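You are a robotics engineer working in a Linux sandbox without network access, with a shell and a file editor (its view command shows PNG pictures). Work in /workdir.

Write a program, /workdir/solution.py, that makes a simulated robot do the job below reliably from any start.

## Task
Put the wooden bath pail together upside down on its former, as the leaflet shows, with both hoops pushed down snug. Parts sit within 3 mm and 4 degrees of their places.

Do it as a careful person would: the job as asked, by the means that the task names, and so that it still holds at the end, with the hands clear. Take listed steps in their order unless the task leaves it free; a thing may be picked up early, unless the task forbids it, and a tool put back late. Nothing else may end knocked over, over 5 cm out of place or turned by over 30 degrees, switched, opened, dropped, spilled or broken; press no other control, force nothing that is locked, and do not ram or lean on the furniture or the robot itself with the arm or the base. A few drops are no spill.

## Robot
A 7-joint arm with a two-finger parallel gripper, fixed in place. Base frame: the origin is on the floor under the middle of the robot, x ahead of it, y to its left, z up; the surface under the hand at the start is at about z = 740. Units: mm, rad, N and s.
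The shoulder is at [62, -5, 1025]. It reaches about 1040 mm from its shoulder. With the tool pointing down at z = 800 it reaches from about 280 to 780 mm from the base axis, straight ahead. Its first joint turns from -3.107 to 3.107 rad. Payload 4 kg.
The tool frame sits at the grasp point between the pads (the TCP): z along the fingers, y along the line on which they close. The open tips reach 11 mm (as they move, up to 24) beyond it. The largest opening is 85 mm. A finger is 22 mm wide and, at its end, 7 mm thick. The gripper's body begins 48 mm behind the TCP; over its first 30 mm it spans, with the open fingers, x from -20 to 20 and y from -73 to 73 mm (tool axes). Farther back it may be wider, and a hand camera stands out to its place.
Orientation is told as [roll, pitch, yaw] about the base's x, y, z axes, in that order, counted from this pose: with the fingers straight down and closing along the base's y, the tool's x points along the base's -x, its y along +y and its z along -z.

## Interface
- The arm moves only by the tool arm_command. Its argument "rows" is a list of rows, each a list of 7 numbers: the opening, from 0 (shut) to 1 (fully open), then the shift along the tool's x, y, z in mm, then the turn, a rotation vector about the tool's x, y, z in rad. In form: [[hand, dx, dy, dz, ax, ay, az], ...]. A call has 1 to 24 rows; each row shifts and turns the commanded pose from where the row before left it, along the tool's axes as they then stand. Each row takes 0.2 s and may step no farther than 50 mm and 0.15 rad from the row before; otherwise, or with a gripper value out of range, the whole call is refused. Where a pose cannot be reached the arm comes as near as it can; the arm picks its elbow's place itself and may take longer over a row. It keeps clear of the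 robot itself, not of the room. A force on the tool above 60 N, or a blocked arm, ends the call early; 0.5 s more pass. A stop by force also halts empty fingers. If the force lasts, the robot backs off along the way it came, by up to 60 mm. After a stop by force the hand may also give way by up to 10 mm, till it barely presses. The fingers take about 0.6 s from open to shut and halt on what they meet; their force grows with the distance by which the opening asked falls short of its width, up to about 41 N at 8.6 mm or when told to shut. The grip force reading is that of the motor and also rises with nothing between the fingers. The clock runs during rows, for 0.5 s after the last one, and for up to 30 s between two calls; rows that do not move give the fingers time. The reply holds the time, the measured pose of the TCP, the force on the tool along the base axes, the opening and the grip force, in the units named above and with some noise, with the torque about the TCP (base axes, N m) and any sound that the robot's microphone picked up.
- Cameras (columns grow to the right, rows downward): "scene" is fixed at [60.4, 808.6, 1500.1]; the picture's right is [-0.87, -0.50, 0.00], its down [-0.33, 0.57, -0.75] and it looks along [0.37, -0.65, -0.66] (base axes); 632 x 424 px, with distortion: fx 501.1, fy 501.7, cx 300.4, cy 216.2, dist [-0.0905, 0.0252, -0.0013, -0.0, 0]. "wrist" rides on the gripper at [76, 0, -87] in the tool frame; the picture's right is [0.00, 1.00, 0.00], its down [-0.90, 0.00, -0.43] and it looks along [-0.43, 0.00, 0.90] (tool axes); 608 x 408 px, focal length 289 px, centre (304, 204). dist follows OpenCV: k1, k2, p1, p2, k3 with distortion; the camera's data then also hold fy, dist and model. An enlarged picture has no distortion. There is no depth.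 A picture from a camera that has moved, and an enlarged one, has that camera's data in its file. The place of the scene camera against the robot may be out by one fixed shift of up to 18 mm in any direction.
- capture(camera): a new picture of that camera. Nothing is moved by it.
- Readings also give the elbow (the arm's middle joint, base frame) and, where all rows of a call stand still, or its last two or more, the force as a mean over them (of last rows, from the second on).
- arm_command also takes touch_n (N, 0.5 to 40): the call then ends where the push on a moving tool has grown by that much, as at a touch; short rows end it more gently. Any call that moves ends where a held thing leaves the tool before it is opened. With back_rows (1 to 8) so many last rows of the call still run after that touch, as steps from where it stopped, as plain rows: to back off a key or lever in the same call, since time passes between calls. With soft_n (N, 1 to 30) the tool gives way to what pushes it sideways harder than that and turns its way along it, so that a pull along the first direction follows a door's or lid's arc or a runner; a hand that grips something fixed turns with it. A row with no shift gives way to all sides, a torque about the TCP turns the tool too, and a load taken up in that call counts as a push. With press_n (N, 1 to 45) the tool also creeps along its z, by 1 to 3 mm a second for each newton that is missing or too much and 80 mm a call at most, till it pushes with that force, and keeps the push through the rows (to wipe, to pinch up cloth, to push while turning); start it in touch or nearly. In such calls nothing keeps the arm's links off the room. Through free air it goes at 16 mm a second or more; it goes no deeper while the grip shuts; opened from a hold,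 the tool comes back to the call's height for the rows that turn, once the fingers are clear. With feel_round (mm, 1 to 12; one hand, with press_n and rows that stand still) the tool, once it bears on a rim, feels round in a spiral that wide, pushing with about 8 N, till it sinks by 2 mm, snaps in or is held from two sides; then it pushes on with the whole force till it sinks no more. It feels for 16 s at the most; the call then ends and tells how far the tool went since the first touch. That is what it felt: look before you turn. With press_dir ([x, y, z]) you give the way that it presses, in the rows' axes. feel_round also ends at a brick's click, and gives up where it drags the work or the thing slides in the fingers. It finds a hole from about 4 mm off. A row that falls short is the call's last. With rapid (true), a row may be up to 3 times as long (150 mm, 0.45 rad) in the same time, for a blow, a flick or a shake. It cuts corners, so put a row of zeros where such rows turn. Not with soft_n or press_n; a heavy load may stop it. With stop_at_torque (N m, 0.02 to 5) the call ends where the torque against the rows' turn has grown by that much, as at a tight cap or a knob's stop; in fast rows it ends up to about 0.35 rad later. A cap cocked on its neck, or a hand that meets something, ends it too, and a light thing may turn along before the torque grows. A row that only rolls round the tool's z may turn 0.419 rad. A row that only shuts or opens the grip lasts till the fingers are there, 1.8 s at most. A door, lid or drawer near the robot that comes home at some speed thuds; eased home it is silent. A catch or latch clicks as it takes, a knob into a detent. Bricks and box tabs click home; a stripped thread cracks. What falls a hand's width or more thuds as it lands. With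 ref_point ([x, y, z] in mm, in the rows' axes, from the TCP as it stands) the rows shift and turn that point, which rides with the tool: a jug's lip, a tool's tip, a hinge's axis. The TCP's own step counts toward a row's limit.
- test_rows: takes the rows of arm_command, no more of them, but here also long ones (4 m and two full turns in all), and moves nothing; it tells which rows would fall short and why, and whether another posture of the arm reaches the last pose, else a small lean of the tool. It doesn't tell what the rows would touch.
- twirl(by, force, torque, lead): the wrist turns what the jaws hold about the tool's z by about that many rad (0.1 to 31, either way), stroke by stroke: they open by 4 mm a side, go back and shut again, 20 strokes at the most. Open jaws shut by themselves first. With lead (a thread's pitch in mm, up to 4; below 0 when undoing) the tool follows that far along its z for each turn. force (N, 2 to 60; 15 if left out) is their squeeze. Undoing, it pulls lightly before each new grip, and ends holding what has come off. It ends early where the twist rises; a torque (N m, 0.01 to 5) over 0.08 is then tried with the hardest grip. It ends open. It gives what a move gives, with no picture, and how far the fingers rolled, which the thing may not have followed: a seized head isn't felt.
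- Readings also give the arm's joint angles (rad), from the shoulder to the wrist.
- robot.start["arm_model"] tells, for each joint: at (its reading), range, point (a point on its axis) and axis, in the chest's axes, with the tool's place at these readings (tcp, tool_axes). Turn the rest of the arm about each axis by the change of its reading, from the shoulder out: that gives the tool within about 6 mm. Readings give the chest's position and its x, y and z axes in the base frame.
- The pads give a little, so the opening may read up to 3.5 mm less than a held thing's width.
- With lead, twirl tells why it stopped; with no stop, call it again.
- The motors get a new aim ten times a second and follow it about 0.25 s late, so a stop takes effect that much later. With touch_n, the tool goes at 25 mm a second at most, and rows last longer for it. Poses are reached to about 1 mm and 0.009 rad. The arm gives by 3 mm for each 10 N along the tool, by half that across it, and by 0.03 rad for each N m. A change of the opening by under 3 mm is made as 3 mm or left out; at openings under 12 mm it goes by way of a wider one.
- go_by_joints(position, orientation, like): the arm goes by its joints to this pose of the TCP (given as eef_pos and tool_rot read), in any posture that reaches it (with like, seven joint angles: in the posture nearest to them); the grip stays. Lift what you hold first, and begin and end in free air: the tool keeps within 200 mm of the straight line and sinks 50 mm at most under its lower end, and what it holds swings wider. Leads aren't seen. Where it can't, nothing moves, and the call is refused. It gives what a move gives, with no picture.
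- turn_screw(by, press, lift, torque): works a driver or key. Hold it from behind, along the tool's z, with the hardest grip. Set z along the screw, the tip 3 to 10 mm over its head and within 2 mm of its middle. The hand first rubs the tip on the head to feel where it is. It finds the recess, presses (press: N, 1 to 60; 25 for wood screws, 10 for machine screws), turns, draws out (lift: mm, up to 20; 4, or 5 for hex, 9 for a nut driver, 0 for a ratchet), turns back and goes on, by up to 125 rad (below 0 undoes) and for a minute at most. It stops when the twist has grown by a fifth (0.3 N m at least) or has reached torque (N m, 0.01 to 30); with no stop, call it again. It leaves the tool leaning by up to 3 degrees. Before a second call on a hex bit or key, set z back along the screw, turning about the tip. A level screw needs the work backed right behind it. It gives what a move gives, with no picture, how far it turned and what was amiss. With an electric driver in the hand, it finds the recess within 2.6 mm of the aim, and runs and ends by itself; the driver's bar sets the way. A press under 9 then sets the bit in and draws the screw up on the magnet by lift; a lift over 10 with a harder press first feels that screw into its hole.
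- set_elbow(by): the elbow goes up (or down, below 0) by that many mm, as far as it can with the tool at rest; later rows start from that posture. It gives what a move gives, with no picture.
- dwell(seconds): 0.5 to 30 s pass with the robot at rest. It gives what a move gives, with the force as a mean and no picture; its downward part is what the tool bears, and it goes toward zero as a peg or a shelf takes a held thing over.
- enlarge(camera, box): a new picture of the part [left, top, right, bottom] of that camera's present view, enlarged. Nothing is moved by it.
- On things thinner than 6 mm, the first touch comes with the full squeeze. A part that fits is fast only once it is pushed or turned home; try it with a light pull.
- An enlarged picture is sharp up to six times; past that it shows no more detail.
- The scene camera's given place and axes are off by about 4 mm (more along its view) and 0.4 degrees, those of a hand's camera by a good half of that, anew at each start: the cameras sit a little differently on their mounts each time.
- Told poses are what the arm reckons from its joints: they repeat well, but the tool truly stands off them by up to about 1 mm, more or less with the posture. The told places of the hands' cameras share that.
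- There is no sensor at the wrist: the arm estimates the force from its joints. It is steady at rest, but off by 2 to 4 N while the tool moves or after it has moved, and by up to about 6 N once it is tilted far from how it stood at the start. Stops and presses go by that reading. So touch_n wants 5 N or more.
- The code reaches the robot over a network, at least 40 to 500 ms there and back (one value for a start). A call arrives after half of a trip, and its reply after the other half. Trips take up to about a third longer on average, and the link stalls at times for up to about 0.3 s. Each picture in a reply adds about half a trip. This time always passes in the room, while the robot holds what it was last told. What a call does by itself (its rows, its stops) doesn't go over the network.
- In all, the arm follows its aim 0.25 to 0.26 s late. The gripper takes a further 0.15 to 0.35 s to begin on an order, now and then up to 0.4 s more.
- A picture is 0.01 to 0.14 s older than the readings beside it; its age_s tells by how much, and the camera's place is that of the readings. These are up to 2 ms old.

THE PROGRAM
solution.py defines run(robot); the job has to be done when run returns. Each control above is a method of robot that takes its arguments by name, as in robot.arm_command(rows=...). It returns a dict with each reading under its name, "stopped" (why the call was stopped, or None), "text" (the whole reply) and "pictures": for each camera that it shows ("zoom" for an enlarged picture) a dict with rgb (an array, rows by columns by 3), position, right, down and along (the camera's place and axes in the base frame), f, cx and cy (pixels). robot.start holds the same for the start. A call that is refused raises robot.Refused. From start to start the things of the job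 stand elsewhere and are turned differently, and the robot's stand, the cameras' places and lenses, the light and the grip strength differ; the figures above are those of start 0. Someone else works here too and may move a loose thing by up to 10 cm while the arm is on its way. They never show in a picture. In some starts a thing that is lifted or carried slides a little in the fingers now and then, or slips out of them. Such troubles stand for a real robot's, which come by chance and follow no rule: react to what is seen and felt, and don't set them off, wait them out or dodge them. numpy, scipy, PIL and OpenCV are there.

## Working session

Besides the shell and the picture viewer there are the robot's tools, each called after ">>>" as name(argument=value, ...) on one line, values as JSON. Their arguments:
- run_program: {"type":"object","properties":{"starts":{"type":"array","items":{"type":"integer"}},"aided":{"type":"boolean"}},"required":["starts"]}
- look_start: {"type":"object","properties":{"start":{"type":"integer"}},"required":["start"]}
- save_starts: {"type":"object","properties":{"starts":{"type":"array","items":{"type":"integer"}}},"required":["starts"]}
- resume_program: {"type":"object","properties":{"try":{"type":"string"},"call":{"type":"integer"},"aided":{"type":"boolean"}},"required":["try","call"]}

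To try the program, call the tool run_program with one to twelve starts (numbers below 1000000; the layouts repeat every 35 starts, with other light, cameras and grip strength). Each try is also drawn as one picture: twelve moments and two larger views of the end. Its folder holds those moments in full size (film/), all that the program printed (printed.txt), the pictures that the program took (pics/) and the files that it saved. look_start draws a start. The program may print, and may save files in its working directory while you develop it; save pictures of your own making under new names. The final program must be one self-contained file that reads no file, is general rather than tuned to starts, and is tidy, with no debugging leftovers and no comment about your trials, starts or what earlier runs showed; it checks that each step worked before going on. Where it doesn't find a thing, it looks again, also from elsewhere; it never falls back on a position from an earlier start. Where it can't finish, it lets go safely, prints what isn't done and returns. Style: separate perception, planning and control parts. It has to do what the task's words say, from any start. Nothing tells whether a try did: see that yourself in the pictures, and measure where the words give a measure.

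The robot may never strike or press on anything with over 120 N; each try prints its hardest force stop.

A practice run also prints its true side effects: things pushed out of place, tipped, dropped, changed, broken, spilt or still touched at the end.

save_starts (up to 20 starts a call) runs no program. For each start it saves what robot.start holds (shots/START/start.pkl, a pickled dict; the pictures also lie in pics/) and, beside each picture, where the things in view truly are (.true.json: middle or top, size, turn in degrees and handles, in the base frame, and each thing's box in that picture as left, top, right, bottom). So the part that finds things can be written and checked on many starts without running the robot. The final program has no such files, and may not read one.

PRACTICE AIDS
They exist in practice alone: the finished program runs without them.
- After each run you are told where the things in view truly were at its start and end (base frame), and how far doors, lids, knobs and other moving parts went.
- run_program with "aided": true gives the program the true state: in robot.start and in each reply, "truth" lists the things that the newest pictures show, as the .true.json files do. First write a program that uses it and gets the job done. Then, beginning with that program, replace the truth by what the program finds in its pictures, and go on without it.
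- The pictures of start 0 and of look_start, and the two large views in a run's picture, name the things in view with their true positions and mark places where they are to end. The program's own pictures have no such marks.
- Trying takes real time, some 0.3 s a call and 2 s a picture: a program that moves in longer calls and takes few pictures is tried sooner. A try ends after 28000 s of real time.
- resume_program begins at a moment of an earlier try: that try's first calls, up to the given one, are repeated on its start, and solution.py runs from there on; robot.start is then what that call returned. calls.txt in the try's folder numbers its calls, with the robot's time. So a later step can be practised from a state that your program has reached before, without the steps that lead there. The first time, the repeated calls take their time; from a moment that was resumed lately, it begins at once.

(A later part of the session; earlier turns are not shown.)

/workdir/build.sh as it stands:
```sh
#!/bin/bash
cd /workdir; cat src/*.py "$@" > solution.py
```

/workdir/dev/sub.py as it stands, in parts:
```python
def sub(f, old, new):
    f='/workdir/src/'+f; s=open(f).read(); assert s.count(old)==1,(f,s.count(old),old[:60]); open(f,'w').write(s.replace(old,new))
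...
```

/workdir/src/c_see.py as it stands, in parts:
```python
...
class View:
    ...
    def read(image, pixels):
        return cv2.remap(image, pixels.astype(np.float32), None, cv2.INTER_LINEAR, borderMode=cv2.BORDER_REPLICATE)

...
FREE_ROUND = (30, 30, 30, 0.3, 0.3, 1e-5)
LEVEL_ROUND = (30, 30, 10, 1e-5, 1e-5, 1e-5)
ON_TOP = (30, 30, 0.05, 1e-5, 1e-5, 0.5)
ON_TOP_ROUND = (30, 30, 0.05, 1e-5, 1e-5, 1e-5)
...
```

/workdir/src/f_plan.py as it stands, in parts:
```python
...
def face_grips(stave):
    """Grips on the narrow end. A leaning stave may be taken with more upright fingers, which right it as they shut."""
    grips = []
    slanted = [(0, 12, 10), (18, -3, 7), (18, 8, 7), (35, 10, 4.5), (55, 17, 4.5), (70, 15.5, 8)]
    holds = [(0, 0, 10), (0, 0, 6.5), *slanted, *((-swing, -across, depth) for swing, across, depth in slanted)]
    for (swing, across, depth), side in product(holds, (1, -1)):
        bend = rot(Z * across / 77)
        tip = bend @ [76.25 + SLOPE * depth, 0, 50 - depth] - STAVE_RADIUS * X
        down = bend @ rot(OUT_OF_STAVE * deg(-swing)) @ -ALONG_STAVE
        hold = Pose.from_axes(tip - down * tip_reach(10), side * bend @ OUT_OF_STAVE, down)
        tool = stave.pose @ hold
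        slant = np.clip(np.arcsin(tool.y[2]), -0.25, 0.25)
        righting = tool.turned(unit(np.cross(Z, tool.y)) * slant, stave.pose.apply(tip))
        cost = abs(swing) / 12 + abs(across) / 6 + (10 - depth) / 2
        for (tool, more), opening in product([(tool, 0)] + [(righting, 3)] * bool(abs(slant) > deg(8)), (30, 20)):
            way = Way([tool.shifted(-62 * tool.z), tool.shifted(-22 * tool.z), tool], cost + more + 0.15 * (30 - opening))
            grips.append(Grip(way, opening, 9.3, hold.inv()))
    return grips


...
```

```bash
cd /workdir && cat dev/sub.py && python3 - <<'E'
exec(open('/workdir/dev/sub.py').read())
sub('f_plan.py',"slant = np.clip(np.arcsin(tool.y[2]), -0.25, 0.25)","slant = np.arcsin(np.clip(tool.y[2], -0.25, 0.25))")
sub('c_see.py',"LEVEL_ROUND = (30, 30, 10, 1e-5, 1e-5, 1e-5)\n","")
E
grep -n "LEVEL_ROUND" src/*.py; ./build.sh dev/trace.py && python3 -c "import ast;ast.parse(open('solution.py').read())" && ls runs | tail -5; cat dev/sm.py; cat dev/tr.sh; df -h /workdir | tail -1
```

```text
def sub(f, old, new):
    f='/workdir/src/'+f; s=open(f).read(); assert s.count(old)==1,(f,s.count(old),old[:60]); open(f,'w').write(s.replace(old,new))
def between(f, a, b, new):
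    f='/workdir/src/'+f; s=open(f).read(); assert s.count(a)==1,(f,a); i=s.index(a); j=s.index(b,i+1); open(f,'w').write(s[:i]+new+s[j:])
025_start122
025_start129
025_start135
025_start136
025_start139
import sys,glob,re
for d in sorted(glob.glob(f'/workdir/runs/{sys.argv[1]}_*'),key=lambda d:int(d.split('start')[1])):
    try: L=open(d+'/trace.txt').read().splitlines()
    except Exception: print(d,'no trace'); continue
    c=lambda k:sum(k in l for l in L)
    print('##',d.split('/')[-1],'t',L[-1].split()[0],'takes',c('  take '),'edge',sum('  take ' in l and float(re.search(r' w([\d.]+)',l)[1])>30 for l in L),'drag',c('== drag'),'reviews',c('== review'),'centre',c('== centre'),'joints',c('go_by'))
    prev=''; last=''
    for l in L:
        if '  take ' in l: last=re.search(r' w([\d.]+)',l)[1]
        if l.split()[1:2]==['==']: call=re.search(r'call \d+ pic \d+',l)[0]; step=l.split()[2]
        if 'SETBACK' in l and l.split('SETBACK')[1]!=prev: prev=l.split('SETBACK')[1]; print('  ',l.split()[0],step,call,'w'+last,prev[:70])
        if 'Error' in l: print('  ',l[:150])
#!/bin/bash
# tr.sh run t0 t1 [width] : compact trace
awk -v a=$2 -v b=$3 '$1>=a && $1<=b' /workdir/runs/$1/trace.txt | grep -v "set_elbow\|  former d" | sed -E 's/ +/ /g; s/\[ /[/g; s/ \]/]/g; s/\. / /g; s/\.\]/]/g; s/ cpu[0-9]+//; s/stave\[/[/' | cut -c1-${4:-125}
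/dev/vda        252G  5.6G   76G   7% /
```

View /workdir/start0/pics/000_scene.png

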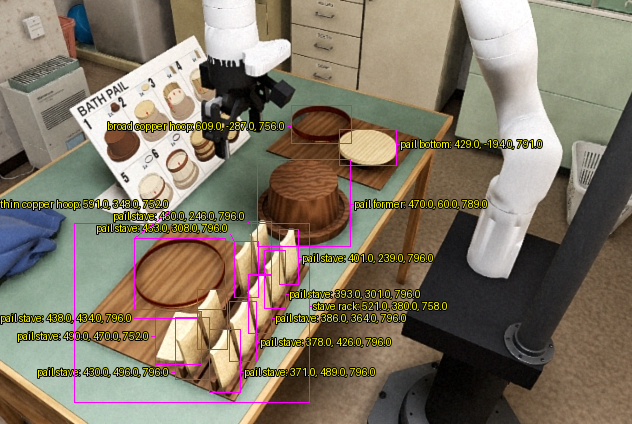

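>>> run_program(starts=[111,113,17,30,143,145,149,150,160,161,165,169], aided=true)

```text
start 111: the program ran to its end; ended at 977 s after 469 calls; force stops 0; side effects: none; picture: runs/026_start111/film.png
truly, at the start (base frame, mm): pail former middle [623.0, 7.0, 789.0], turned -89.0 degrees; pail bottom middle [566.0, -212.0, 791.0], turned -90.0 degrees; pail stave middle [525.0, 439.0, 796.0], turned 177.0 degrees; pail stave middle [521.0, 376.0, 796.0], turned 177.0 degrees; pail stave middle [518.0, 313.0, 796.0], turned 177.0 degrees; pail stave middle [514.0, 250.0, 796.0], turned 177.0 degrees; pail stave middle [510.0, 187.0, 796.0], turned 177.0 degrees; pail stave middle [585.0, 435.0, 796.0], turned 177.0 degrees; pail stave middle [658.0, 394.0, 752.0], turned 38.0 degrees; pail stave middle [578.0, 309.0, 796.0], turned 177.0 degrees; pail stave middle [574.0, 246.0, 796.0], turned 177.0 degrees; pail stave middle [570.0, 184.0, 796.0], turned 177.0 degrees; thin copper hoop middle [717.0, 261.0, 752.0], turned -93.0 degrees; broad copper hoop middle [730.0, -336.0, 756.0], turned -168.0 degrees
truly, at the end (base frame, mm): pail former middle [623.0, 7.0, 789.0], turned -89.0 degrees; pail bottom middle [623.0, 7.0, 843.0], turned -89.0 degrees; pail stave middle [548.0, -16.0, 808.0], turned -163.0 degrees; pail stave middle [578.0, 71.0, 808.0], turned 126.0 degrees; pail stave middle [625.0, 86.0, 808.0], turned 88.0 degrees; pail stave middle [699.0, 29.0, 809.0], turned 17.0 degrees; pail stave middle [668.0, -58.0, 808.0], turned -55.0 degrees; pail stave middle [549.0, 32.0, 808.0], turned 161.0 degrees; pail stave middle [576.0, -56.0, 808.0], turned -127.0 degrees; pail stave middle [671.0, 69.0, 808.0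], turned 53.0 degrees; pail stave middle [698.0, -19.0, 808.0], turned -19.0 degrees; pail stave middle [622.0, -72.0, 808.0], turned -91.0 degrees; thin copper hoop middle [623.0, 7.0, 784.0], turned -104.0 degrees; broad copper hoop middle [623.0, 7.0, 832.0], turned 152.0 degrees; stave rack middle [654.0, 305.0, 758.0], turned -93.0 degrees; hoop board middle [651.0, -257.0, 763.0], turned -90.0 degrees
The pail is together.
t 977 calls 469 pics 135 cpu 64

start 113: the program ran to its end; ended at 811 s after 430 calls; force stops 0; side effects: none; picture: runs/026_start113/film.png
truly, at the start (base frame, mm): pail former middle [535.0, 98.0, 789.0], turned -2.0 degrees; pail bottom middle [470.0, -120.0, 791.0], turned -90.0 degrees; pail stave middle [417.0, 539.0, 796.0], turned -177.0 degrees; pail stave middle [421.0, 476.0, 796.0], turned -177.0 degrees; pail stave middle [425.0, 413.0, 796.0], turned -177.0 degrees; pail stave middle [429.0, 350.0, 796.0], turned -177.0 degrees; pail stave middle [432.0, 287.0, 796.0], turned -177.0 degrees; pail stave middle [477.0, 543.0, 796.0], turned -177.0 degrees; pail stave middle [481.0, 480.0, 796.0], turned -177.0 degrees; pail stave middle [547.0, 521.0, 752.0], turned -11.0 degrees; pail stave middle [489.0, 354.0, 796.0], turned -177.0 degrees; pail stave middle [492.0, 291.0, 796.0], turned -177.0 degrees; thin copper hoop middle [629.0, 385.0, 752.0], turned -87.0 degrees; broad copper hoop middle [650.0, -257.0, 756.0], turned 119.0 degrees; stave rack middle [561.0, 421.0, 758.0], turned -87.0 degrees
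truly, at the end (base frame, mm): pail former middle [535.0, 98.0, 789.0], turned -2.0 degrees; pail bottom middle [535.0, 98.0, 843.0], turned -72.0 degrees; pail stave middle [460.0, 76.0, 808.0], turned -163.0 degrees; pail stave middle [490.0, 163.0, 808.0], turned 125.0 degrees; pail stave middle [583.0, 161.0, 808.0], turned 53.0 degrees; pail stave middle [610.0, 121.0, 808.0], turned 17.0 degrees; pail stave middle [579.0, 34.0, 808.0], turned -55.0 degrees; pail stave middle [461.0, 125.0, 808.0], turned 160.0 degrees; pail stave middle [537.0, 177.0, 808.0], turned 88.0 degrees; pail stave middle [487.0, 36.0, 808.0], turned -127.0 degrees; pail stave middle [609.0, 72.0, 808.0], turned -19.0 degrees; pail stave middle [533.0, 20.0, 808.0], turned -91.0 degrees; thin copper hoop middle [535.0, 98.0, 781.0], turned -147.0 degrees; broad copper hoop middle [535.0, 98.0, 829.0], turned 88.0 degrees; stave rack middle [561.0, 421.0, 758.0], turned -87.0 degrees; hoop board middle [555.0, -165.0, 763.0], turned -90.0 degrees
The pail is together.
t 810 calls 430 pics 123 cpu 40

start 17: the program ran to its end; ended at 1030 s after 502 calls; force stops 0; side effects: none; picture: runs/026_start17/film.png
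truly, at the start (base frame, mm): pail former middle [570.0, -3.0, 789.0], turned -88.0 degrees; pail bottom middle [468.0, -249.0, 791.0], turned -95.0 degrees; pail stave middle [419.0, 436.0, 796.0], turned 180.0 degrees; pail stave middle [419.0, 373.0, 796.0], turned 180.0 degrees; pail stave middle [419.0, 310.0, 796.0], turned 180.0 degrees; pail stave middle [419.0, 247.0, 796.0], turned 180.0 degrees; pail stave middle [419.0, 184.0, 796.0], turned 180.0 degrees; pail stave middle [479.0, 436.0, 796.0], turned 180.0 degrees; pail stave middle [562.0, 416.0, 752.0], turned -76.0 degrees; pail stave middle [479.0, 310.0, 796.0], turned 180.0 degrees; pail stave middle [479.0, 247.0, 796.0], turned 180.0 degrees; pail stave middle [479.0, 184.0, 796.0], turned 180.0 degrees; thin copper hoop middle [621.0, 270.0, 752.0], turned -90.0 degrees; broad copper hoop middle [657.0, -323.0, 756.0], turned -174.0 degrees; stave rack middle [555.0, 310.0, 758.0], turned -90.0 degrees
truly, at the end (base frame, mm): pail former middle [570.0, -3.0, 789.0], turned -88.0 degrees; pail bottom middle [570.0, -3.0, 843.0], turned -85.0 degrees; pail stave middle [495.0, -26.0, 808.0], turned -162.0 degrees; pail stave middle [524.0, 61.0, 808.0], turned 126.0 degrees; pail stave middle [571.0, 76.0, 808.0], turned 90.0 degrees; pail stave middle [645.0, 21.0, 808.0], turned 18.0 degrees; pail stave middle [616.0, -66.0, 808.0], turned -54.0 degrees; pail stave middle [495.0, 22.0, 808.0], turned 162.0 degrees; pail stave middle [524.0, -66.0, 808.0], turned -126.0 degrees; pail stave middle [617.0, 61.0, 808.0], turned 54.0 degrees; pail stave middle [645.0, -27.0, 808.0], turned -18.0 degrees; pail stave middle [570.0, -81.0, 808.0], turned -90.0 degrees; thin copper hoop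 middle [570.0, -3.0, 783.0], turned -73.0 degrees; broad copper hoop middle [570.0, -3.0, 832.0], turned -154.0 degrees; stave rack middle [555.0, 310.0, 758.0], turned -90.0 degrees; hoop board middle [548.0, -301.0, 763.0], turned -95.0 degrees
The pail is together.
t 1030 calls 502 pics 149 cpu 48

start 30: the program ran to its end; ended at 1101 s after 576 calls; force stops 0; side effects: none; picture: runs/026_start30/film.png
truly, at the start (base frame, mm): pail former middle [670.0, -53.0, 789.0], turned -92.0 degrees; pail bottom middle [616.0, -322.0, 791.0], turned -88.0 degrees; pail stave middle [520.0, 403.0, 796.0], turned 177.0 degrees; pail stave middle [517.0, 340.0, 796.0], turned 177.0 degrees; pail stave middle [514.0, 277.0, 796.0], turned 177.0 degrees; pail stave middle [512.0, 214.0, 796.0], turned 177.0 degrees; pail stave middle [509.0, 151.0, 796.0], turned 177.0 degrees; pail stave middle [580.0, 400.0, 796.0], turned 177.0 degrees; pail stave middle [577.0, 337.0, 796.0], turned 177.0 degrees; pail stave middle [653.0, 386.0, 752.0], turned 33.0 degrees; pail stave middle [571.0, 211.0, 796.0], turned 177.0 degrees; pail stave middle [569.0, 148.0, 796.0], turned 177.0 degrees; thin copper hoop middle [714.0, 228.0, 752.0], turned -93.0 degrees; broad copper hoop middle [745.0, -341.0, 756.0], turned -63.0 degrees
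truly, at the end (base frame, mm): pail former middle [670.0, -53.0, 789.0], turned -92.0 degrees; pail bottom middle [670.0, -54.0, 843.0], turned -59.0 degrees; pail stave middle [595.0, -29.0, 808.0], turned 162.0 degrees; pail stave middle [670.0, 25.0, 808.0], turned 90.0 degrees; pail stave middle [745.0, -30.0, 808.0], turned 18.0 degrees; pail stave middle [745.0, -78.0, 808.0], turned -18.0 degrees; pail stave middle [670.0, -132.0, 808.0], turned -90.0 degrees; pail stave middle [624.0, 10.0, 808.0], turned 126.0 degrees; pail stave middle [717.0, 10.0, 808.0], turned 53.0 degrees; pail stave middle [595.0, -77.0, 808.0], turned -162.0 degrees; pail stave middle [716.0, -118.0, 808.0], turned -55.0 degrees; pail stave middle [623.0, -117.0, 808.0], turned -127.0 degrees; thin copper hoop middle [670.0, -54.0, 783.0], turned -124.0 degrees; broad copper hoop middle [670.0, -53.0, 831.0], turned -94.0 degrees; stave rack middle [661.0, 269.0, 758.0], turned -94.0 degrees; bath pail leaflet middle [1023.0, -40.0, 873.0], turned -98.0 degrees
The pail is together.
t 1101 calls 576 pics 167 cpu 95

start 143: the program ran to its end; ended at 1053 s after 562 calls; force stops 0; side effects: none; picture: runs/026_start143/film.png
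truly, at the start (base frame, mm): pail former middle [552.0, 113.0, 789.0], turned 82.0 degrees; pail bottom middle [472.0, -145.0, 791.0], turned -89.0 degrees; pail stave middle [419.0, 536.0, 796.0], turned 180.0 degrees; pail stave middle [419.0, 473.0, 796.0], turned 180.0 degrees; pail stave middle [419.0, 410.0, 796.0], turned 180.0 degrees; pail stave middle [419.0, 347.0, 796.0], turned 180.0 degrees; pail stave middle [419.0, 284.0, 796.0], turned 180.0 degrees; pail stave middle [561.0, 562.0, 752.0], turned -39.0 degrees; pail stave middle [479.0, 473.0, 796.0], turned 180.0 degrees; pail stave middle [556.0, 484.0, 758.0], turned -103.0 degrees; pail stave middle [479.0, 347.0, 796.0], turned 180.0 degrees; pail stave middle [479.0, 284.0, 796.0], turned 180.0 degrees; thin copper hoop middle [621.0, 370.0, 752.0], turned -90.0 degrees; broad copper hoop middle [657.0, -160.0, 756.0], turned 7.0 degrees
truly, at the end (base frame, mm): pail former middle [552.0, 113.0, 789.0], turned 82.0 degrees; pail bottom middle [552.0, 113.0, 843.0], turned -80.0 degrees; pail stave middle [477.0, 138.0, 808.0], turned 161.0 degrees; pail stave middle [507.0, 177.0, 809.0], turned 125.0 degrees; pail stave middle [599.0, 176.0, 809.0], turned 54.0 degrees; pail stave middle [627.0, 136.0, 808.0], turned 17.0 degrees; pail stave middle [598.0, 49.0, 808.0], turned -55.0 degrees; pail stave middle [505.0, 50.0, 808.0], turned -126.0 degrees; pail stave middle [553.0, 192.0, 809.0], turned 89.0 degrees; pail stave middle [477.0, 90.0, 808.0], turned -163.0 degrees; pail stave middle [627.0, 88.0, 808.0], turned -19.0 degrees; pail stave middle [551.0, 34.0, 808.0], turned -91.0 degrees; thin copper hoop middle [552.0, 113.0, 783.0], turned -70.0 degrees; broad copper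 hoop middle [552.0, 113.0, 831.0], turned 18.0 degrees; hoop board middle [558.0, -189.0, 763.0], turned -89.0 degrees; stave rack middle [555.0, 410.0, 758.0], turned -90.0 degrees
The pail is together.
t 1053 calls 562 pics 169 cpu 68

start 145: the program ran to its end; ended at 1509 s after 822 calls; force stops 0; side effects: none; picture: runs/026_start145/film.png
truly, at the start (base frame, mm): pail former middle [566.0, -4.0, 789.0], turned -91.0 degrees; pail bottom middle [485.0, -218.0, 791.0], turned -91.0 degrees; pail stave middle [419.0, 436.0, 796.0], turned 180.0 degrees; pail stave middle [419.0, 373.0, 796.0], turned 180.0 degrees; pail stave middle [419.0, 310.0, 796.0], turned 180.0 degrees; pail stave middle [419.0, 247.0, 796.0], turned 180.0 degrees; pail stave middle [419.0, 184.0, 796.0], turned 180.0 degrees; pail stave middle [564.0, 434.0, 762.0], turned 114.0 degrees; pail stave middle [479.0, 373.0, 796.0], turned 180.0 degrees; pail stave middle [479.0, 310.0, 796.0], turned 180.0 degrees; pail stave middle [544.0, 402.0, 752.0], turned -119.0 degrees; pail stave middle [582.0, 187.0, 763.0], turned -112.0 degrees; thin copper hoop middle [621.0, 270.0, 752.0], turned -90.0 degrees; broad copper hoop middle [662.0, -364.0, 756.0], turned 16.0 degrees; hoop board middle [570.0, -265.0, 763.0], turned -91.0 degrees; stave rack middle [555.0, 310.0, 758.0], turned -90.0 degrees
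truly, at the end (base frame, mm): pail former middle [565.0, -7.0, 789.0], turned -90.0 degrees; pail bottom middle [565.0, -7.0, 843.0], turned -91.0 degrees; pail stave middle [519.0, 57.0, 808.0], turned 125.0 degrees; pail stave middle [612.0, 56.0, 808.0], turned 53.0 degrees; pail stave middle [640.0, 17.0, 808.0], turned 18.0 degrees; pail stave middle [611.0, -71.0, 808.0], turned -54.0 degrees; pail stave middle [565.0, -86.0, 808.0], turned -90.0 degrees; pail stave middle [490.0, -31.0, 808.0], turned -163.0 degrees; pail stave middle [566.0, 72.0, 808.0], turned 89.0 degrees; pail stave middle [640.0, -32.0, 808.0], turned -18.0 degrees; pail stave middle [518.0, -71.0, 808.0], turned -126.0 degrees; pail stave middle [490.0, 18.0, 808.0], turned 161.0 degrees; thin copper hoop middle [565.0, -7.0, 784.0], turned -121.0 degrees; broad copper hoop middle [565.0, -7.0, 832.0], turned 126.0 degrees; stave rack middle [555.0, 310.0, 758.0], turned -90.0 degrees; hoop board middle [570.0, -265.0, 763.0], turned -91.0 degrees
The pail is together.
t 1509 calls 822 pics 249 cpu 102

start 149: the program ran to its end; ended at 1235 s after 641 calls; force stops 0; side effects: none; picture: runs/026_start149/film.png
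truly, at the start (base frame, mm): pail former middle [460.0, -41.0, 789.0], turned 101.0 degrees; pail bottom middle [434.0, -299.0, 791.0], turned -88.0 degrees; pail stave middle [347.0, 391.0, 796.0], turned -176.0 degrees; pail stave middle [506.0, 310.0, 760.0], turned 154.0 degrees; pail stave middle [358.0, 228.0, 796.0], turned -178.0 degrees; pail stave middle [500.0, 405.0, 752.0], turned 114.0 degrees; pail stave middle [365.0, 140.0, 796.0], turned -176.0 degrees; pail stave middle [407.0, 395.0, 796.0], turned -176.0 degrees; pail stave middle [412.0, 333.0, 796.0], turned -176.0 degrees; pail stave middle [416.0, 270.0, 796.0], turned -176.0 degrees; pail stave middle [479.0, 203.0, 752.0], turned -94.0 degrees; pail stave middle [425.0, 144.0, 796.0], turned -176.0 degrees; thin copper hoop middle [606.0, 259.0, 752.0], turned 8.0 degrees; broad copper hoop middle [584.0, -316.0, 756.0], turned -103.0 degrees; stave rack middle [492.0, 275.0, 758.0], turned -86.0 degrees
truly, at the end (base frame, mm): pail former middle [460.0, -41.0, 789.0], turned 101.0 degrees; pail bottom middle [460.0, -41.0, 843.0], turned -68.0 degrees; pail stave middle [413.0, 23.0, 808.0], turned 126.0 degrees; pail stave middle [385.0, -66.0, 808.0], turned -161.0 degrees; pail stave middle [535.0, -65.0, 808.0], turned -17.0 degrees; pail stave middle [414.0, -105.0, 808.0], turned -125.0 degrees; pail stave middle [507.0, -104.0, 808.0], turned -54.0 degrees; pail stave middle [459.0, 38.0, 808.0], turned 90.0 degrees; pail stave middle [506.0, 23.0, 808.0], turned 54.0 degrees; pail stave middle [535.0, -16.0, 808.0], turned 18.0 degrees; pail stave middle [385.0, -17.0, 808.0], turned 163.0 degrees; pail stave middle [461.0, -120.0, 808.0], turned -89.0 degrees; thin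 copper hoop middle [460.0, -41.0, 783.0], turned -3.0 degrees; broad copper hoop middle [460.0, -41.0, 832.0], turned -83.0 degrees; hoop board middle [520.0, -341.0, 763.0], turned -88.0 degrees; stave rack middle [492.0, 275.0, 758.0], turned -86.0 degrees
The pail is together.
t 1235 calls 641 pics 194 cpu 90

start 150: the program ran to its end; ended at 1172 s after 577 calls; force stops 0; side effects: none; picture: runs/026_start150/film.png
truly, at the start (base frame, mm): pail former middle [606.0, -49.0, 789.0], turned -93.0 degrees; pail bottom middle [536.0, -319.0, 791.0], turned -89.0 degrees; pail stave middle [471.0, 415.0, 796.0], turned 178.0 degrees; pail stave middle [468.0, 352.0, 796.0], turned 178.0 degrees; pail stave middle [466.0, 289.0, 796.0], turned 178.0 degrees; pail stave middle [463.0, 226.0, 796.0], turned 178.0 degrees; pail stave middle [650.0, 165.0, 753.0], turned -179.0 degrees; pail stave middle [531.0, 412.0, 796.0], turned 178.0 degrees; pail stave middle [528.0, 349.0, 796.0], turned 178.0 degrees; pail stave middle [526.0, 286.0, 796.0], turned 178.0 degrees; pail stave middle [523.0, 223.0, 796.0], turned 178.0 degrees; pail stave middle [610.0, 105.0, 754.0], turned -124.0 degrees; thin copper hoop middle [682.0, 342.0, 752.0], turned 170.0 degrees; broad copper hoop middle [725.0, -391.0, 756.0], turned -166.0 degrees; hoop board middle [621.0, -362.0, 763.0], turned -89.0 degrees
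truly, at the end (base frame, mm): pail former middle [606.0, -49.0, 789.0], turned -93.0 degrees; pail bottom middle [606.0, -49.0, 843.0], turned -79.0 degrees; pail stave middle [531.0, -24.0, 808.0], turned 162.0 degrees; pail stave middle [606.0, 30.0, 808.0], turned 90.0 degrees; pail stave middle [681.0, -25.0, 808.0], turned 18.0 degrees; pail stave middle [652.0, -112.0, 808.0], turned -54.0 degrees; pail stave middle [560.0, -112.0, 808.0], turned -126.0 degrees; pail stave middle [560.0, 15.0, 808.0], turned 126.0 degrees; pail stave middle [652.0, 15.0, 808.0], turned 54.0 degrees; pail stave middle [681.0, -73.0, 808.0], turned -18.0 degrees; pail stave middle [606.0, -127.0, 808.0], turned -90.0 degrees; pail stave middle [531.0, -73.0, 808.0], turned -162.0 degrees; thin copper hoop middle [606.0, -49.0, 782.0], turned 131.0 degrees; broad copper hoop middle [606.0, -49.0, 831.0], turned -57.0 degrees; hoop board middle [621.0, -362.0, 763.0], turned -89.0 degrees; stave rack middle [602.0, 283.0, 758.0], turned -92.0 degrees
The pail is together.
t 1172 calls 577 pics 171 cpu 73

start 160: the program ran to its end; ended at 1287 s after 685 calls; force stops 0; side effects: none; picture: runs/026_start160/film.png
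truly, at the start (base frame, mm): pail former middle [613.0, 62.0, 789.0], turned -81.0 degrees; pail bottom middle [544.0, -229.0, 791.0], turned -84.0 degrees; pail stave middle [612.0, 440.0, 752.0], turned 90.0 degrees; pail stave middle [493.0, 426.0, 796.0], turned 179.0 degrees; pail stave middle [492.0, 363.0, 796.0], turned 179.0 degrees; pail stave middle [491.0, 300.0, 796.0], turned 179.0 degrees; pail stave middle [434.0, 139.0, 746.0], turned 88.0 degrees; pail stave middle [590.0, 529.0, 768.0], turned 23.0 degrees; pail stave middle [553.0, 425.0, 796.0], turned 179.0 degrees; pail stave middle [552.0, 362.0, 796.0], turned 179.0 degrees; pail stave middle [551.0, 299.0, 796.0], turned 179.0 degrees; pail stave middle [551.0, 236.0, 796.0], turned 179.0 degrees; thin copper hoop middle [694.0, 320.0, 752.0], turned -91.0 degrees; broad copper hoop middle [696.0, -249.0, 756.0], turned 171.0 degrees; hoop board middle [633.0, -265.0, 763.0], turned -84.0 degrees
truly, at the end (base frame, mm): pail former middle [613.0, 62.0, 789.0], turned -81.0 degrees; pail bottom middle [613.0, 62.0, 843.0], turned -64.0 degrees; pail stave middle [537.0, 39.0, 808.0], turned -162.0 degrees; pail stave middle [567.0, 126.0, 808.0], turned 126.0 degrees; pail stave middle [660.0, 125.0, 808.0], turned 53.0 degrees; pail stave middle [687.0, 37.0, 808.0], turned -19.0 degrees; pail stave middle [566.0, -1.0, 808.0], turned -126.0 degrees; pail stave middle [538.0, 87.0, 808.0], turned 161.0 degrees; pail stave middle [614.0, 141.0, 808.0], turned 89.0 degrees; pail stave middle [688.0, 86.0, 808.0], turned 18.0 degrees; pail stave middle [658.0, -2.0, 808.0], turned -54.0 degrees; pail stave middle [612.0, -16.0, 808.0], turned -90.0 degrees; thin copper hoop middle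 [613.0, 62.0, 784.0], turned -60.0 degrees; broad copper hoop middle [613.0, 62.0, 831.0], turned -118.0 degrees; hoop board middle [633.0, -265.0, 763.0], turned -84.0 degrees; stave rack middle [628.0, 361.0, 758.0], turned -91.0 degrees
The pail is together.
t 1287 calls 685 pics 220 cpu 182

start 161: the program ran to its end; ended at 3011 s after 1298 calls; force stops 0; side effects: pail stave9 on the floor; picture: runs/026_start161/film.png
truly, at the start (base frame, mm): pail former middle [624.0, -40.0, 789.0], turned -94.0 degrees; pail bottom middle [508.0, -278.0, 791.0], turned -90.0 degrees; pail stave middle [474.0, 385.0, 796.0], turned -177.0 degrees; pail stave middle [478.0, 322.0, 796.0], turned -177.0 degrees; pail stave middle [482.0, 259.0, 796.0], turned -177.0 degrees; pail stave middle [485.0, 196.0, 796.0], turned -177.0 degrees; pail stave middle [441.0, 90.0, 756.0], turned -92.0 degrees; pail stave middle [534.0, 388.0, 796.0], turned -177.0 degrees; pail stave middle [613.0, 372.0, 752.0], turned 81.0 degrees; pail stave middle [541.0, 262.0, 796.0], turned -177.0 degrees; pail stave middle [545.0, 200.0, 796.0], turned -177.0 degrees; pail stave middle [549.0, 137.0, 796.0], turned -177.0 degrees; thin copper hoop middle [686.0, 230.0, 752.0], turned -87.0 degrees; broad copper hoop middle [704.0, -305.0, 756.0], turned 89.0 degrees; stave rack middle [617.0, 267.0, 758.0], turned -87.0 degrees
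truly, at the end (base frame, mm): pail former middle [624.0, -40.0, 789.0], turned -94.0 degrees; pail bottom middle [624.0, -40.0, 843.0], turned -79.0 degrees; pail stave middle [626.0, 39.0, 808.0], turned 88.0 degrees; pail stave middle [578.0, 24.0, 808.0], turned 126.0 degrees; pail stave middle [699.0, -17.0, 808.0], turned 17.0 degrees; pail stave middle [670.0, -105.0, 808.0], turned -54.0 degrees; pail stave middle [547.0, -17.0, 808.0], turned 163.0 degrees; pail stave middle [672.0, 23.0, 808.0], turned 53.0 degrees; pail stave middle [548.0, -65.0, 808.0], turned -161.0 degrees; pail stave middle [699.0, -66.0, 808.0], turned -19.0 degrees; pail stave middle [622.0, -119.0, 808.0], turned -91.0 degrees; thin copper hoop middle [686.0, 231.0, 752.0], turned -87.0 degrees; broad copper hoop middle [704.0, -305.0, 756.0], turned 89.0 degrees; hoop board middle [593.0, -323.0, 763.0], turned -90.0 degrees
Not done: the staves and what comes after.
t 3011 calls 1298 pics 521 cpu 853

start 165: the program ran to its end; ended at 804 s after 446 calls; force stops 0; side effects: none; picture: runs/026_start165/film.png
truly, at the start (base frame, mm): pail former middle [573.0, 57.0, 789.0], turned -90.0 degrees; pail bottom middle [512.0, -176.0, 791.0], turned -106.0 degrees; pail stave middle [439.0, 514.0, 790.0], turned 8.0 degrees; pail stave middle [434.0, 426.0, 796.0], turned -178.0 degrees; pail stave middle [436.0, 363.0, 796.0], turned -178.0 degrees; pail stave middle [438.0, 300.0, 796.0], turned -178.0 degrees; pail stave middle [440.0, 237.0, 796.0], turned -178.0 degrees; pail stave middle [567.0, 513.0, 752.0], turned -98.0 degrees; pail stave middle [494.0, 428.0, 796.0], turned -178.0 degrees; pail stave middle [496.0, 365.0, 796.0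], turned -178.0 degrees; pail stave middle [498.0, 302.0, 796.0], turned -178.0 degrees; pail stave middle [500.0, 239.0, 796.0], turned -178.0 degrees; thin copper hoop middle [674.0, 316.0, 752.0], turned 23.0 degrees; broad copper hoop middle [655.0, -225.0, 756.0], turned 96.0 degrees; stave rack middle [572.0, 367.0, 758.0], turned -88.0 degrees
truly, at the end (base frame, mm): pail former middle [573.0, 57.0, 789.0], turned -90.0 degrees; pail bottom middle [573.0, 57.0, 843.0], turned -96.0 degrees; pail stave middle [498.0, 33.0, 808.0], turned -163.0 degrees; pail stave middle [498.0, 82.0, 808.0], turned 161.0 degrees; pail stave middle [573.0, 136.0, 808.0], turned 90.0 degrees; pail stave middle [648.0, 81.0, 808.0], turned 18.0 degrees; pail stave middle [619.0, -7.0, 808.0], turned -54.0 degrees; pail stave middle [526.0, -7.0, 808.0], turned -126.0 degrees; pail stave middle [527.0, 121.0, 808.0], turned 126.0 degrees; pail stave middle [619.0, 120.0, 808.0], turned 54.0 degrees; pail stave middle [647.0, 32.0, 808.0], turned -18.0 degrees; pail stave middle [572.0, -22.0, 808.0], turned -90.0 degrees; thin copper hoop middle [573.0, 57.0, 783.0], turned -47.0 degrees; broad copper hoop middle [573.0, 57.0, 832.0], turned 98.0 degrees; hoop board middle [581.0, -247.0, 763.0], turned -105.0 degrees; stave rack middle [572.0, 367.0, 758.0], turned -88.0 degrees
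The pail is together.
t 804 calls 446 pics 124 cpu 55

start 169: the program ran to its end; ended at 1483 s after 674 calls; force stops 0; side effects: none; picture: runs/026_start169/film.png
truly, at the start (base frame, mm): pail former middle [570.0, 165.0, 789.0], turned -90.0 degrees; pail bottom middle [457.0, -103.0, 791.0], turned -94.0 degrees; pail stave middle [524.0, 613.0, 752.0], turned -79.0 degrees; pail stave middle [405.0, 535.0, 796.0], turned -179.0 degrees; pail stave middle [406.0, 472.0, 796.0], turned -179.0 degrees; pail stave middle [611.0, 410.0, 762.0], turned 35.0 degrees; pail stave middle [408.0, 346.0, 796.0], turned -179.0 degrees; pail stave middle [464.0, 599.0, 796.0], turned -179.0 degrees; pail stave middle [527.0, 525.0, 757.0], turned 62.0 degrees; pail stave middle [466.0, 473.0, 796.0], turned -179.0 degrees; pail stave middle [467.0, 410.0, 796.0], turned -179.0 degrees; pail stave middle [513.0, 345.0, 752.0], turned 85.0 degrees; thin copper hoop middle [675.0, 439.0, 752.0], turned 90.0 degrees; broad copper hoop middle [681.0, -131.0, 756.0], turned 97.0 degrees; stave rack middle [542.0, 474.0, 758.0], turned -89.0 degrees
truly, at the end (base frame, mm): pail former middle [570.0, 165.0, 789.0], turned -90.0 degrees; pail bottom middle [570.0, 165.0, 843.0], turned -83.0 degrees; pail stave middle [495.0, 141.0, 808.0], turned -162.0 degrees; pail stave middle [617.0, 229.0, 808.0], turned 54.0 degrees; pail stave middle [645.0, 189.0, 808.0], turned 18.0 degrees; pail stave middle [523.0, 229.0, 808.0], turned 126.0 degrees; pail stave middle [570.0, 86.0, 808.0], turned -90.0 degrees; pail stave middle [570.0, 244.0, 808.0], turned 90.0 degrees; pail stave middle [495.0, 189.0, 808.0], turned 162.0 degrees; pail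 stave middle [645.0, 141.0, 808.0], turned -18.0 degrees; pail stave middle [616.0, 101.0, 808.0], turned -54.0 degrees; pail stave middle [524.0, 101.0, 808.0], turned -126.0 degrees; thin copper hoop middle [570.0, 165.0, 784.0], turned 20.0 degrees; broad copper hoop middle [570.0, 165.0, 832.0], turned 147.0 degrees; hoop board middle [541.0, -154.0, 763.0], turned -94.0 degrees; stave rack middle [542.0, 474.0, 758.0], turned -89.0 degrees
The pail is together.
t 1483 calls 674 pics 201 cpu 164
```

```bash
cd /workdir && python3 dev/sm.py 026 && cp -r src src_v5
```

```text
## 026_start17 t 1026 takes 16 edge 2 drag 0 reviews 7 centre 1 joints 0
   527 set_stave_down call 269 pic 75 w52.0  the stave slipped out of the fingers
   730 locate call 353 pic 103 w3.5  the jaws missed the thin hoop
## 026_start30 t 1098 takes 19 edge 5 drag 0 reviews 13 centre 1 joints 0
   144 move_stave call 66 pic 26 w9.3  the stave slipped out of the fingers
   546 set_stave_down call 288 pic 86 w52.0  something is in the way
   571 set_stave_down call 304 pic 88 w52.0  the stave slipped out of the fingers
   786 set_stave_down call 407 pic 118 w52.0  something is in the way
   799 set_stave_down call 416 pic 119 w52.0  the stave slipped out of the fingers
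## 026_start111 t 974 takes 14 edge 1 drag 0 reviews 6 centre 1 joints 0
   805 gauge call 384 pic 113 w3.5  the thin hoop is not down yet
## 026_start113 t 807 takes 14 edge 1 drag 0 reviews 6 centre 1 joints 0
## 026_start143 t 1050 takes 17 edge 3 drag 1 reviews 13 centre 1 joints 0
   495 set_stave_down call 270 pic 82 w51.3  the stave is not seen in the fingers
   810 locate call 425 pic 129 w3.5  the thin hoop slipped out of the fingers
## 026_start145 t 1507 takes 25 edge 6 drag 0 reviews 23 centre 1 joints 0
   392 set_stave_down call 210 pic 67 w9.3  something is in the way
## 026_start149 t 1232 takes 21 edge 4 drag 0 reviews 16 centre 2 joints 0
   404 move_stave call 203 pic 64 w9.3  the stave slipped out of the fingers
## 026_start150 t 1168 takes 20 edge 7 drag 0 reviews 15 centre 1 joints 0
   520 move_stave call 268 pic 80 w51.3  the stave slipped out of the fingers
## 026_start160 t 1284 takes 17 edge 3 drag 4 reviews 21 centre 2 joints 0
   808 move_stave call 435 pic 138 w52.0  there is no way to take a stave
## 026_start161 t 2999 takes 20 edge 5 drag 3 reviews 89 centre 1 joints 0
   162 move_stave call 72 pic 29 w9.3  the stave slipped out of the fingers
   1346 review call 636 pic 223 w51.3  a stave is not found
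   1668 set_stave_down call 763 pic 282 w9.3  the stave has not gone down into the groove
   1683 set_stave_down call 773 pic 285 w9.3  something is in the way
   2028 review call 915 pic 341 w9.3  a stave is not found
   2106 drag call 952 pic 359 w9.3  the stave is not where it was
   2386 review call 1057 pic 410 w9.3  a stave is not found
## 026_start165 t 801 takes 15 edge 2 drag 0 reviews 6 centre 1 joints 0
## 026_start169 t 1480 takes 21 edge 8 drag 1 reviews 21 centre 1 joints 0
```

View /workdir/runs/026_start161/film.png

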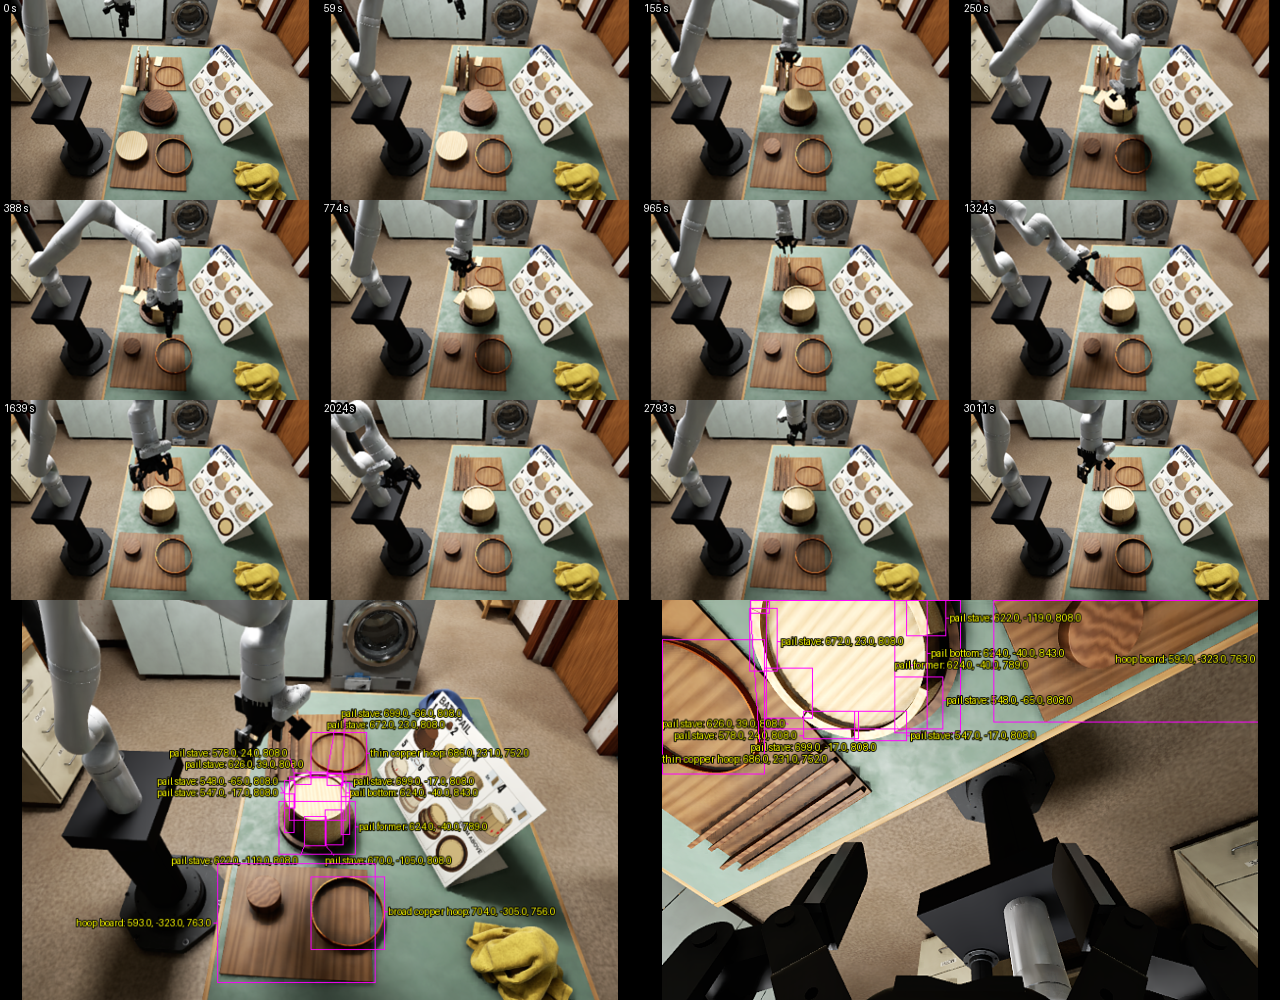

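```bash
cd /workdir && dev/tr.sh 026_start161 0 60 150 | head -40; echo ...; dev/tr.sh 026_start161 380 800 150 | head -120
```

```text
0 == survey call 0 pic 0
0 == overview call 0 pic 0
31 put bottom[507 -277.9 787.4] t0.8 s0.77 |e[-1 0.1 1.4] t0 y-90
31 put thin hoop[684 229.5 742.8] t1.3 s0.46 |e[-2.1 -0.4 -3.2] t0 y-87
31 put broad hoop[703.4 -306.4 743.9] t1.2 s0.38 |e[-0.5 -1.2 -2.1] t0 y89
31 == locate call 18 pic 9
52 put broad hoop[702.9 -304.8 746] t0.3 s0.62 |e[-1.1 0.2 0] t0 y89
52 board former[622.8 -40.3 758] t0.0 s0.58 |e[-1.2 -0.3 -0] t0 y-94
52 board rack[616.8 265.9 746] t0.0 s0.39
52 board hoop board[566.3 -323 746] t0.0 s0.50
52 == search_staves call 24 pic 12
52 == review call 24 pic 12
...
388 put broad hoop[702.7 -305.3 745.4] t0.0 s0.58 |e[-1.3 -0.3 -0.6] t0 y89
388 == review call 208 pic 71
400 put rack[616.8 265.9 746] t0.0 s0.39
400 found [476.8 327.3 795.4] t0.6 s0.79 y-178 |e[-1.2 -1.7 -0.6] t0 y-178
400 found [472.5 383.8 794.7] t1.3 s0.72 y-176 |e[-1.5 -1.2 -1.3] t0 y-177
400 found [533.1 387.2 794.6] t0.7 s0.72 y-176 |e[-0.9 -0.8 -1.4] t0 y-177
400 found [614 370.3 751.8] t95.2 s0.60 y50 hollow |e[1 -1.7 -0.2] t95 y81
400 == search_staves call 215 pic 74
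400 == overview call 215 pic 74
432 found [432.6 91.8 756.6] t91.7 s0.59 y-114 up |e[-1.4 -2.2 1.6] t93 y-117
432 found [519.7 44.2 746.9] t96.1 s0.64 y106 hollow |e[-1.3 -1.8 -0.1] t95 y108
432 == review call 223 pic 78
451 found [433.3 93 756] t92.9 s0.64 y-118 up |e[-0.7 -1 1] t93 y-117
451 found [419.4 185.1 780.8] t94.3 s0.56 y-5 |e[-14.6 91.1 25.8] t93 y-117
451 == move_stave call 229 pic 81
465 confirm [533.7 387.8 794.6] t0.7 s0.72 y-177 |e[-0.3 -0.2 -1.4] t0 y-177 d [0.6 0.7 0]
465 take open30 w9.3 cost0.6 z [-10 -1 -100] at [-4.3 0 64.4]
468 ease None [0.2 -0.3 0.1] F [0.6 0 -0.8]
473 holding 9.1 9.1
473 == set_stave_down call 237 pic 82
487 inhand [674.3 28.9 931.4] t1.4 s0.85 r87.5 y53 |e[-0.7 -1.1 0.4] t2 y53 d [0.2 -0.5 4.5] [0.5 -0.7 -0]
495 ease None [0.2 -0.1 -0.3] F [0.8 0.2 -0.1]
496 ease None [0.5 0.1 0.4] F [0 0.2 -0.5]
497 ease None [0.3 0.3 -0.3] F [0.2 1 -0.4]
497 put [670 23.1 808] t0.8 s0.85 r79.7 y54 |e[-29 40.1 -0] t0 y17
503 put [670.2 22.6 807.4] t0.7 s0.71 r79.4 y54 |e[-0.8 -0.4 -0.6] t0 y54
503 == move_stave call 254 pic 86
507 confirm [473.6 383.5 794.7] t0.5 s0.72 y-177 |e[-0.4 -1.5 -1.3] t0 y-177 d [1.1 -0.3 0]
507 take open30 w9.3 cost0.2 z [-11 -0 -99] at [-4.3 0 64.4]
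510 ease None [0.6 -0.1 -0.6] F [-0.2 -0.2 -0.2]
515 holding 9.1 9.1
515 == set_stave_down call 260 pic 87
519 inhand [622.3 47.4 933.7] t0.9 s0.64 r88.4 y90 |e[-0.7 0.4 -0.3] t1 y89 d [-0.3 -0.3 1.8] [-0.4 -0.1 -0.3]
525 ease None [-0.5 -0.6 -0.4] F [-0.7 0 -0.5]
526 ease None [0.1 0.4 -0.3] F [-0.2 1.1 -0.7]
527 ease None [-0.3 0.3 0.1] F [0.2 0.3 0.5]
527 put [623.6 39.2 808] t0.6 s0.64 r79.7 y90 |e[-47.4 16.2 -0] t0 y54
533 put [623.8 38.5 808.2] t0.2 s0.83 r79.1 y90 |e[-0.2 -0.5 0.2] t0 y90
533 == move_stave call 274 pic 91
537 confirm [476.8 327.2 795.5] t0.3 s0.79 y-178 |e[-1.2 -1.8 -0.5] t0 y-178 d [0 -0.1 0]
537 take open30 w9.3 cost0.1 z [-10 -0 -100] at [-4.3 0 64.4]
540 ease None [0.4 0.1 0.7] F [-0.2 0.2 -0.7]
546 holding 9.1 9.1
546 == set_stave_down call 280 pic 92
549 inhand [572.3 30.9 933] t1.2 s0.76 r87.7 y126 |e[-0.7 -0.1 0] t1 y126 d [0.3 -0.1 2.8] [-0.6 -0.6 -0.2]
555 ease None [0.2 0.1 -0.3] F [-0.7 0.5 -0.7]
556 ease None [-0 -0 -0.2] F [0.2 1.8 -1.5]
557 ease None [0.1 0 0.2] F [-0.7 0.9 -1.2]
557 put [577.5 24.4 808] t0.8 s0.76 r79.1 y125 |e[-46.5 -14.6 -0] t0 y90
562 put [577.9 24.3 808.5] t0.3 s0.88 r78.8 y125 |e[-0.1 0.3 0.5] t0 y125
562 == move_stave call 294 pic 96
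562 == review call 294 pic 96
577 put rack[616.8 265.9 746] t0.0 s0.39
577 == check_boards call 300 pic 99
577 == overview call 300 pic 99
602 put hoop board[591.4 -324.1 746] t0.0 s0.46
602 put rack[616.8 265.9 746] t0.0 s0.39
602 == search_staves call 308 pic 103
602 == overview call 308 pic 103
615 found [520.4 44.2 747.3] t94.8 s0.54 y109 hollow |e[-0.6 -1.8 0.3] t95 y108
615 == review call 316 pic 107
632 put [577.3 24 808.7] t0.4 s0.64 r79.3 y125 |e[-0.7 0 0.7] t0 y125
632 found [519.5 46.2 746.7] t95.0 s0.66 y109 hollow |e[-1.5 0.2 -0.3] t95 y108
632 == move_stave call 322 pic 110
632 == review call 322 pic 110
648 put [432.8 93.6 756.2] t92.8 s0.75 y-117 up |e[-1.2 -0.4 1.2] t93 y-117
648 == move_stave call 328 pic 113
660 confirm [433.7 94.4 756.1] t92.7 s0.75 y-117 up |e[-0.3 0.4 1.1] t93 y-117 d [0.9 0.8 -0.1]
660 take open63 w52.0 cost0.4 z [20 20 -96] at [13.7 0 7.1]
663 ease None [0.1 -0.2 0.1] F [0.2 0.2 0]
670 holding 52.5 52.5
670 == set_stave_down call 334 pic 114
673 inhand [663.9 239 820.6] t85.2 s0.72 y-59 up |e[-0.1 -0 -0.4] t85 y-68 d [-0 -0.2 3.5] [-0.2 0.1 -0.2]
682 ease None [0.4 0.3 -0.2] F [0.4 0.1 -0.9]
682 put [663.7 238.7 752.7] t84.7 s0.72 y61 up |e[-0.3 -0.3 -68.3] t85 y-68
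686 == review call 341 pic 115
697 put rack[616.8 265.9 746] t0.0 s0.39
697 put [663.5 238.5 752] t84.9 s0.83 y62 up |e[-1.5 -0.5 0] t85 y60
697 == move_stave call 347 pic 118
703 confirm [663.5 239.2 751.9] t84.9 s0.83 y62 up |e[-1.5 0.2 -0.1] t85 y60 d [-0.1 0.6 -0.1]
703 take open63 w52.0 cost0.3 z [20 35 -91] at [15.7 -0 13.8]
706 ease None [0 -0.3 -0] F [-1.2 -0.3 1]
711 holding 52.5 52.5
711 == set_stave_down call 353 pic 119
717 inhand [535.3 260.6 886] t2.2 s0.82 y-177 |e[0.3 -0.4 0] t2 y-177 d [-0.6 -0.2 1.2] [0.2 -0.1 0.2]
723 ease None [0.3 0.6 -0.1] F [-0.9 1.3 4.9]
724 ease None [-0.2 0.5 0.4] F [-1.2 1.4 4.3]
725 ease None [0.1 0.4 -0] F [-2.8 1.1 4]
725 put [538.6 261.9 796.7] t1.9 s0.82 y-177 |e[3.6 0.9 -89.3] t2 y-177
729 == review call 362 pic 120
741 put rack[616.8 265.9 746] t0.0 s0.39
741 found [542.7 262 795.9] t4.2 s0.82 y-177 |e[-1.3 -1 -0.1] t4 y-177
741 == check_boards call 368 pic 123
741 == overview call 368 pic 123
756 put hoop board[591.4 -324.1 746] t0.0 s0.46
756 put rack[616.8 265.9 746] t0.0 s0.39
756 == move_stave call 376 pic 127
763 confirm [542.8 261.6 795.9] t4.6 s0.82 y-177 |e[-1.2 -1.4 -0.1] t4 y-177 d [0 -0.3 -0]
763 take open30 w9.3 cost0.1 z [-16 -1 -99] at [-4.3 0 64.4]
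766 ease None [-0.5 -0.4 0.2] F [1 -0.2 -2]
771 holding 9.1 9.1
771 == set_stave_down call 383 pic 128
774 inhand [539.6 -13.2 935.1] t0.5 s0.64 r88.0 y161 |e[-1.4 -0.2 0.1] t1 y161 d [0.1 -0.1 0.2] [0 0 -0]
780 ease None [-0.2 -0.2 -0.1] F [0.2 0.5 -1]
781 ease None [0.1 -0 -0.1] F [-1.1 0.5 -0.8]
782 ease None [-0.2 0.2 -0] F [-0.9 0.7 -0.5]
782 put [547.4 -14.8 808] t0.7 s0.64 r79.5 y161 |e[-30.6 -38.8 -0] t0 y125
787 put [548.3 -15.1 807.1] t0.5 s0.74 r78.6 y161 |e[-0.7 -0.1 -0.9] t0 y161
787 == move_stave call 397 pic 132
787 == review call 397 pic 132
```

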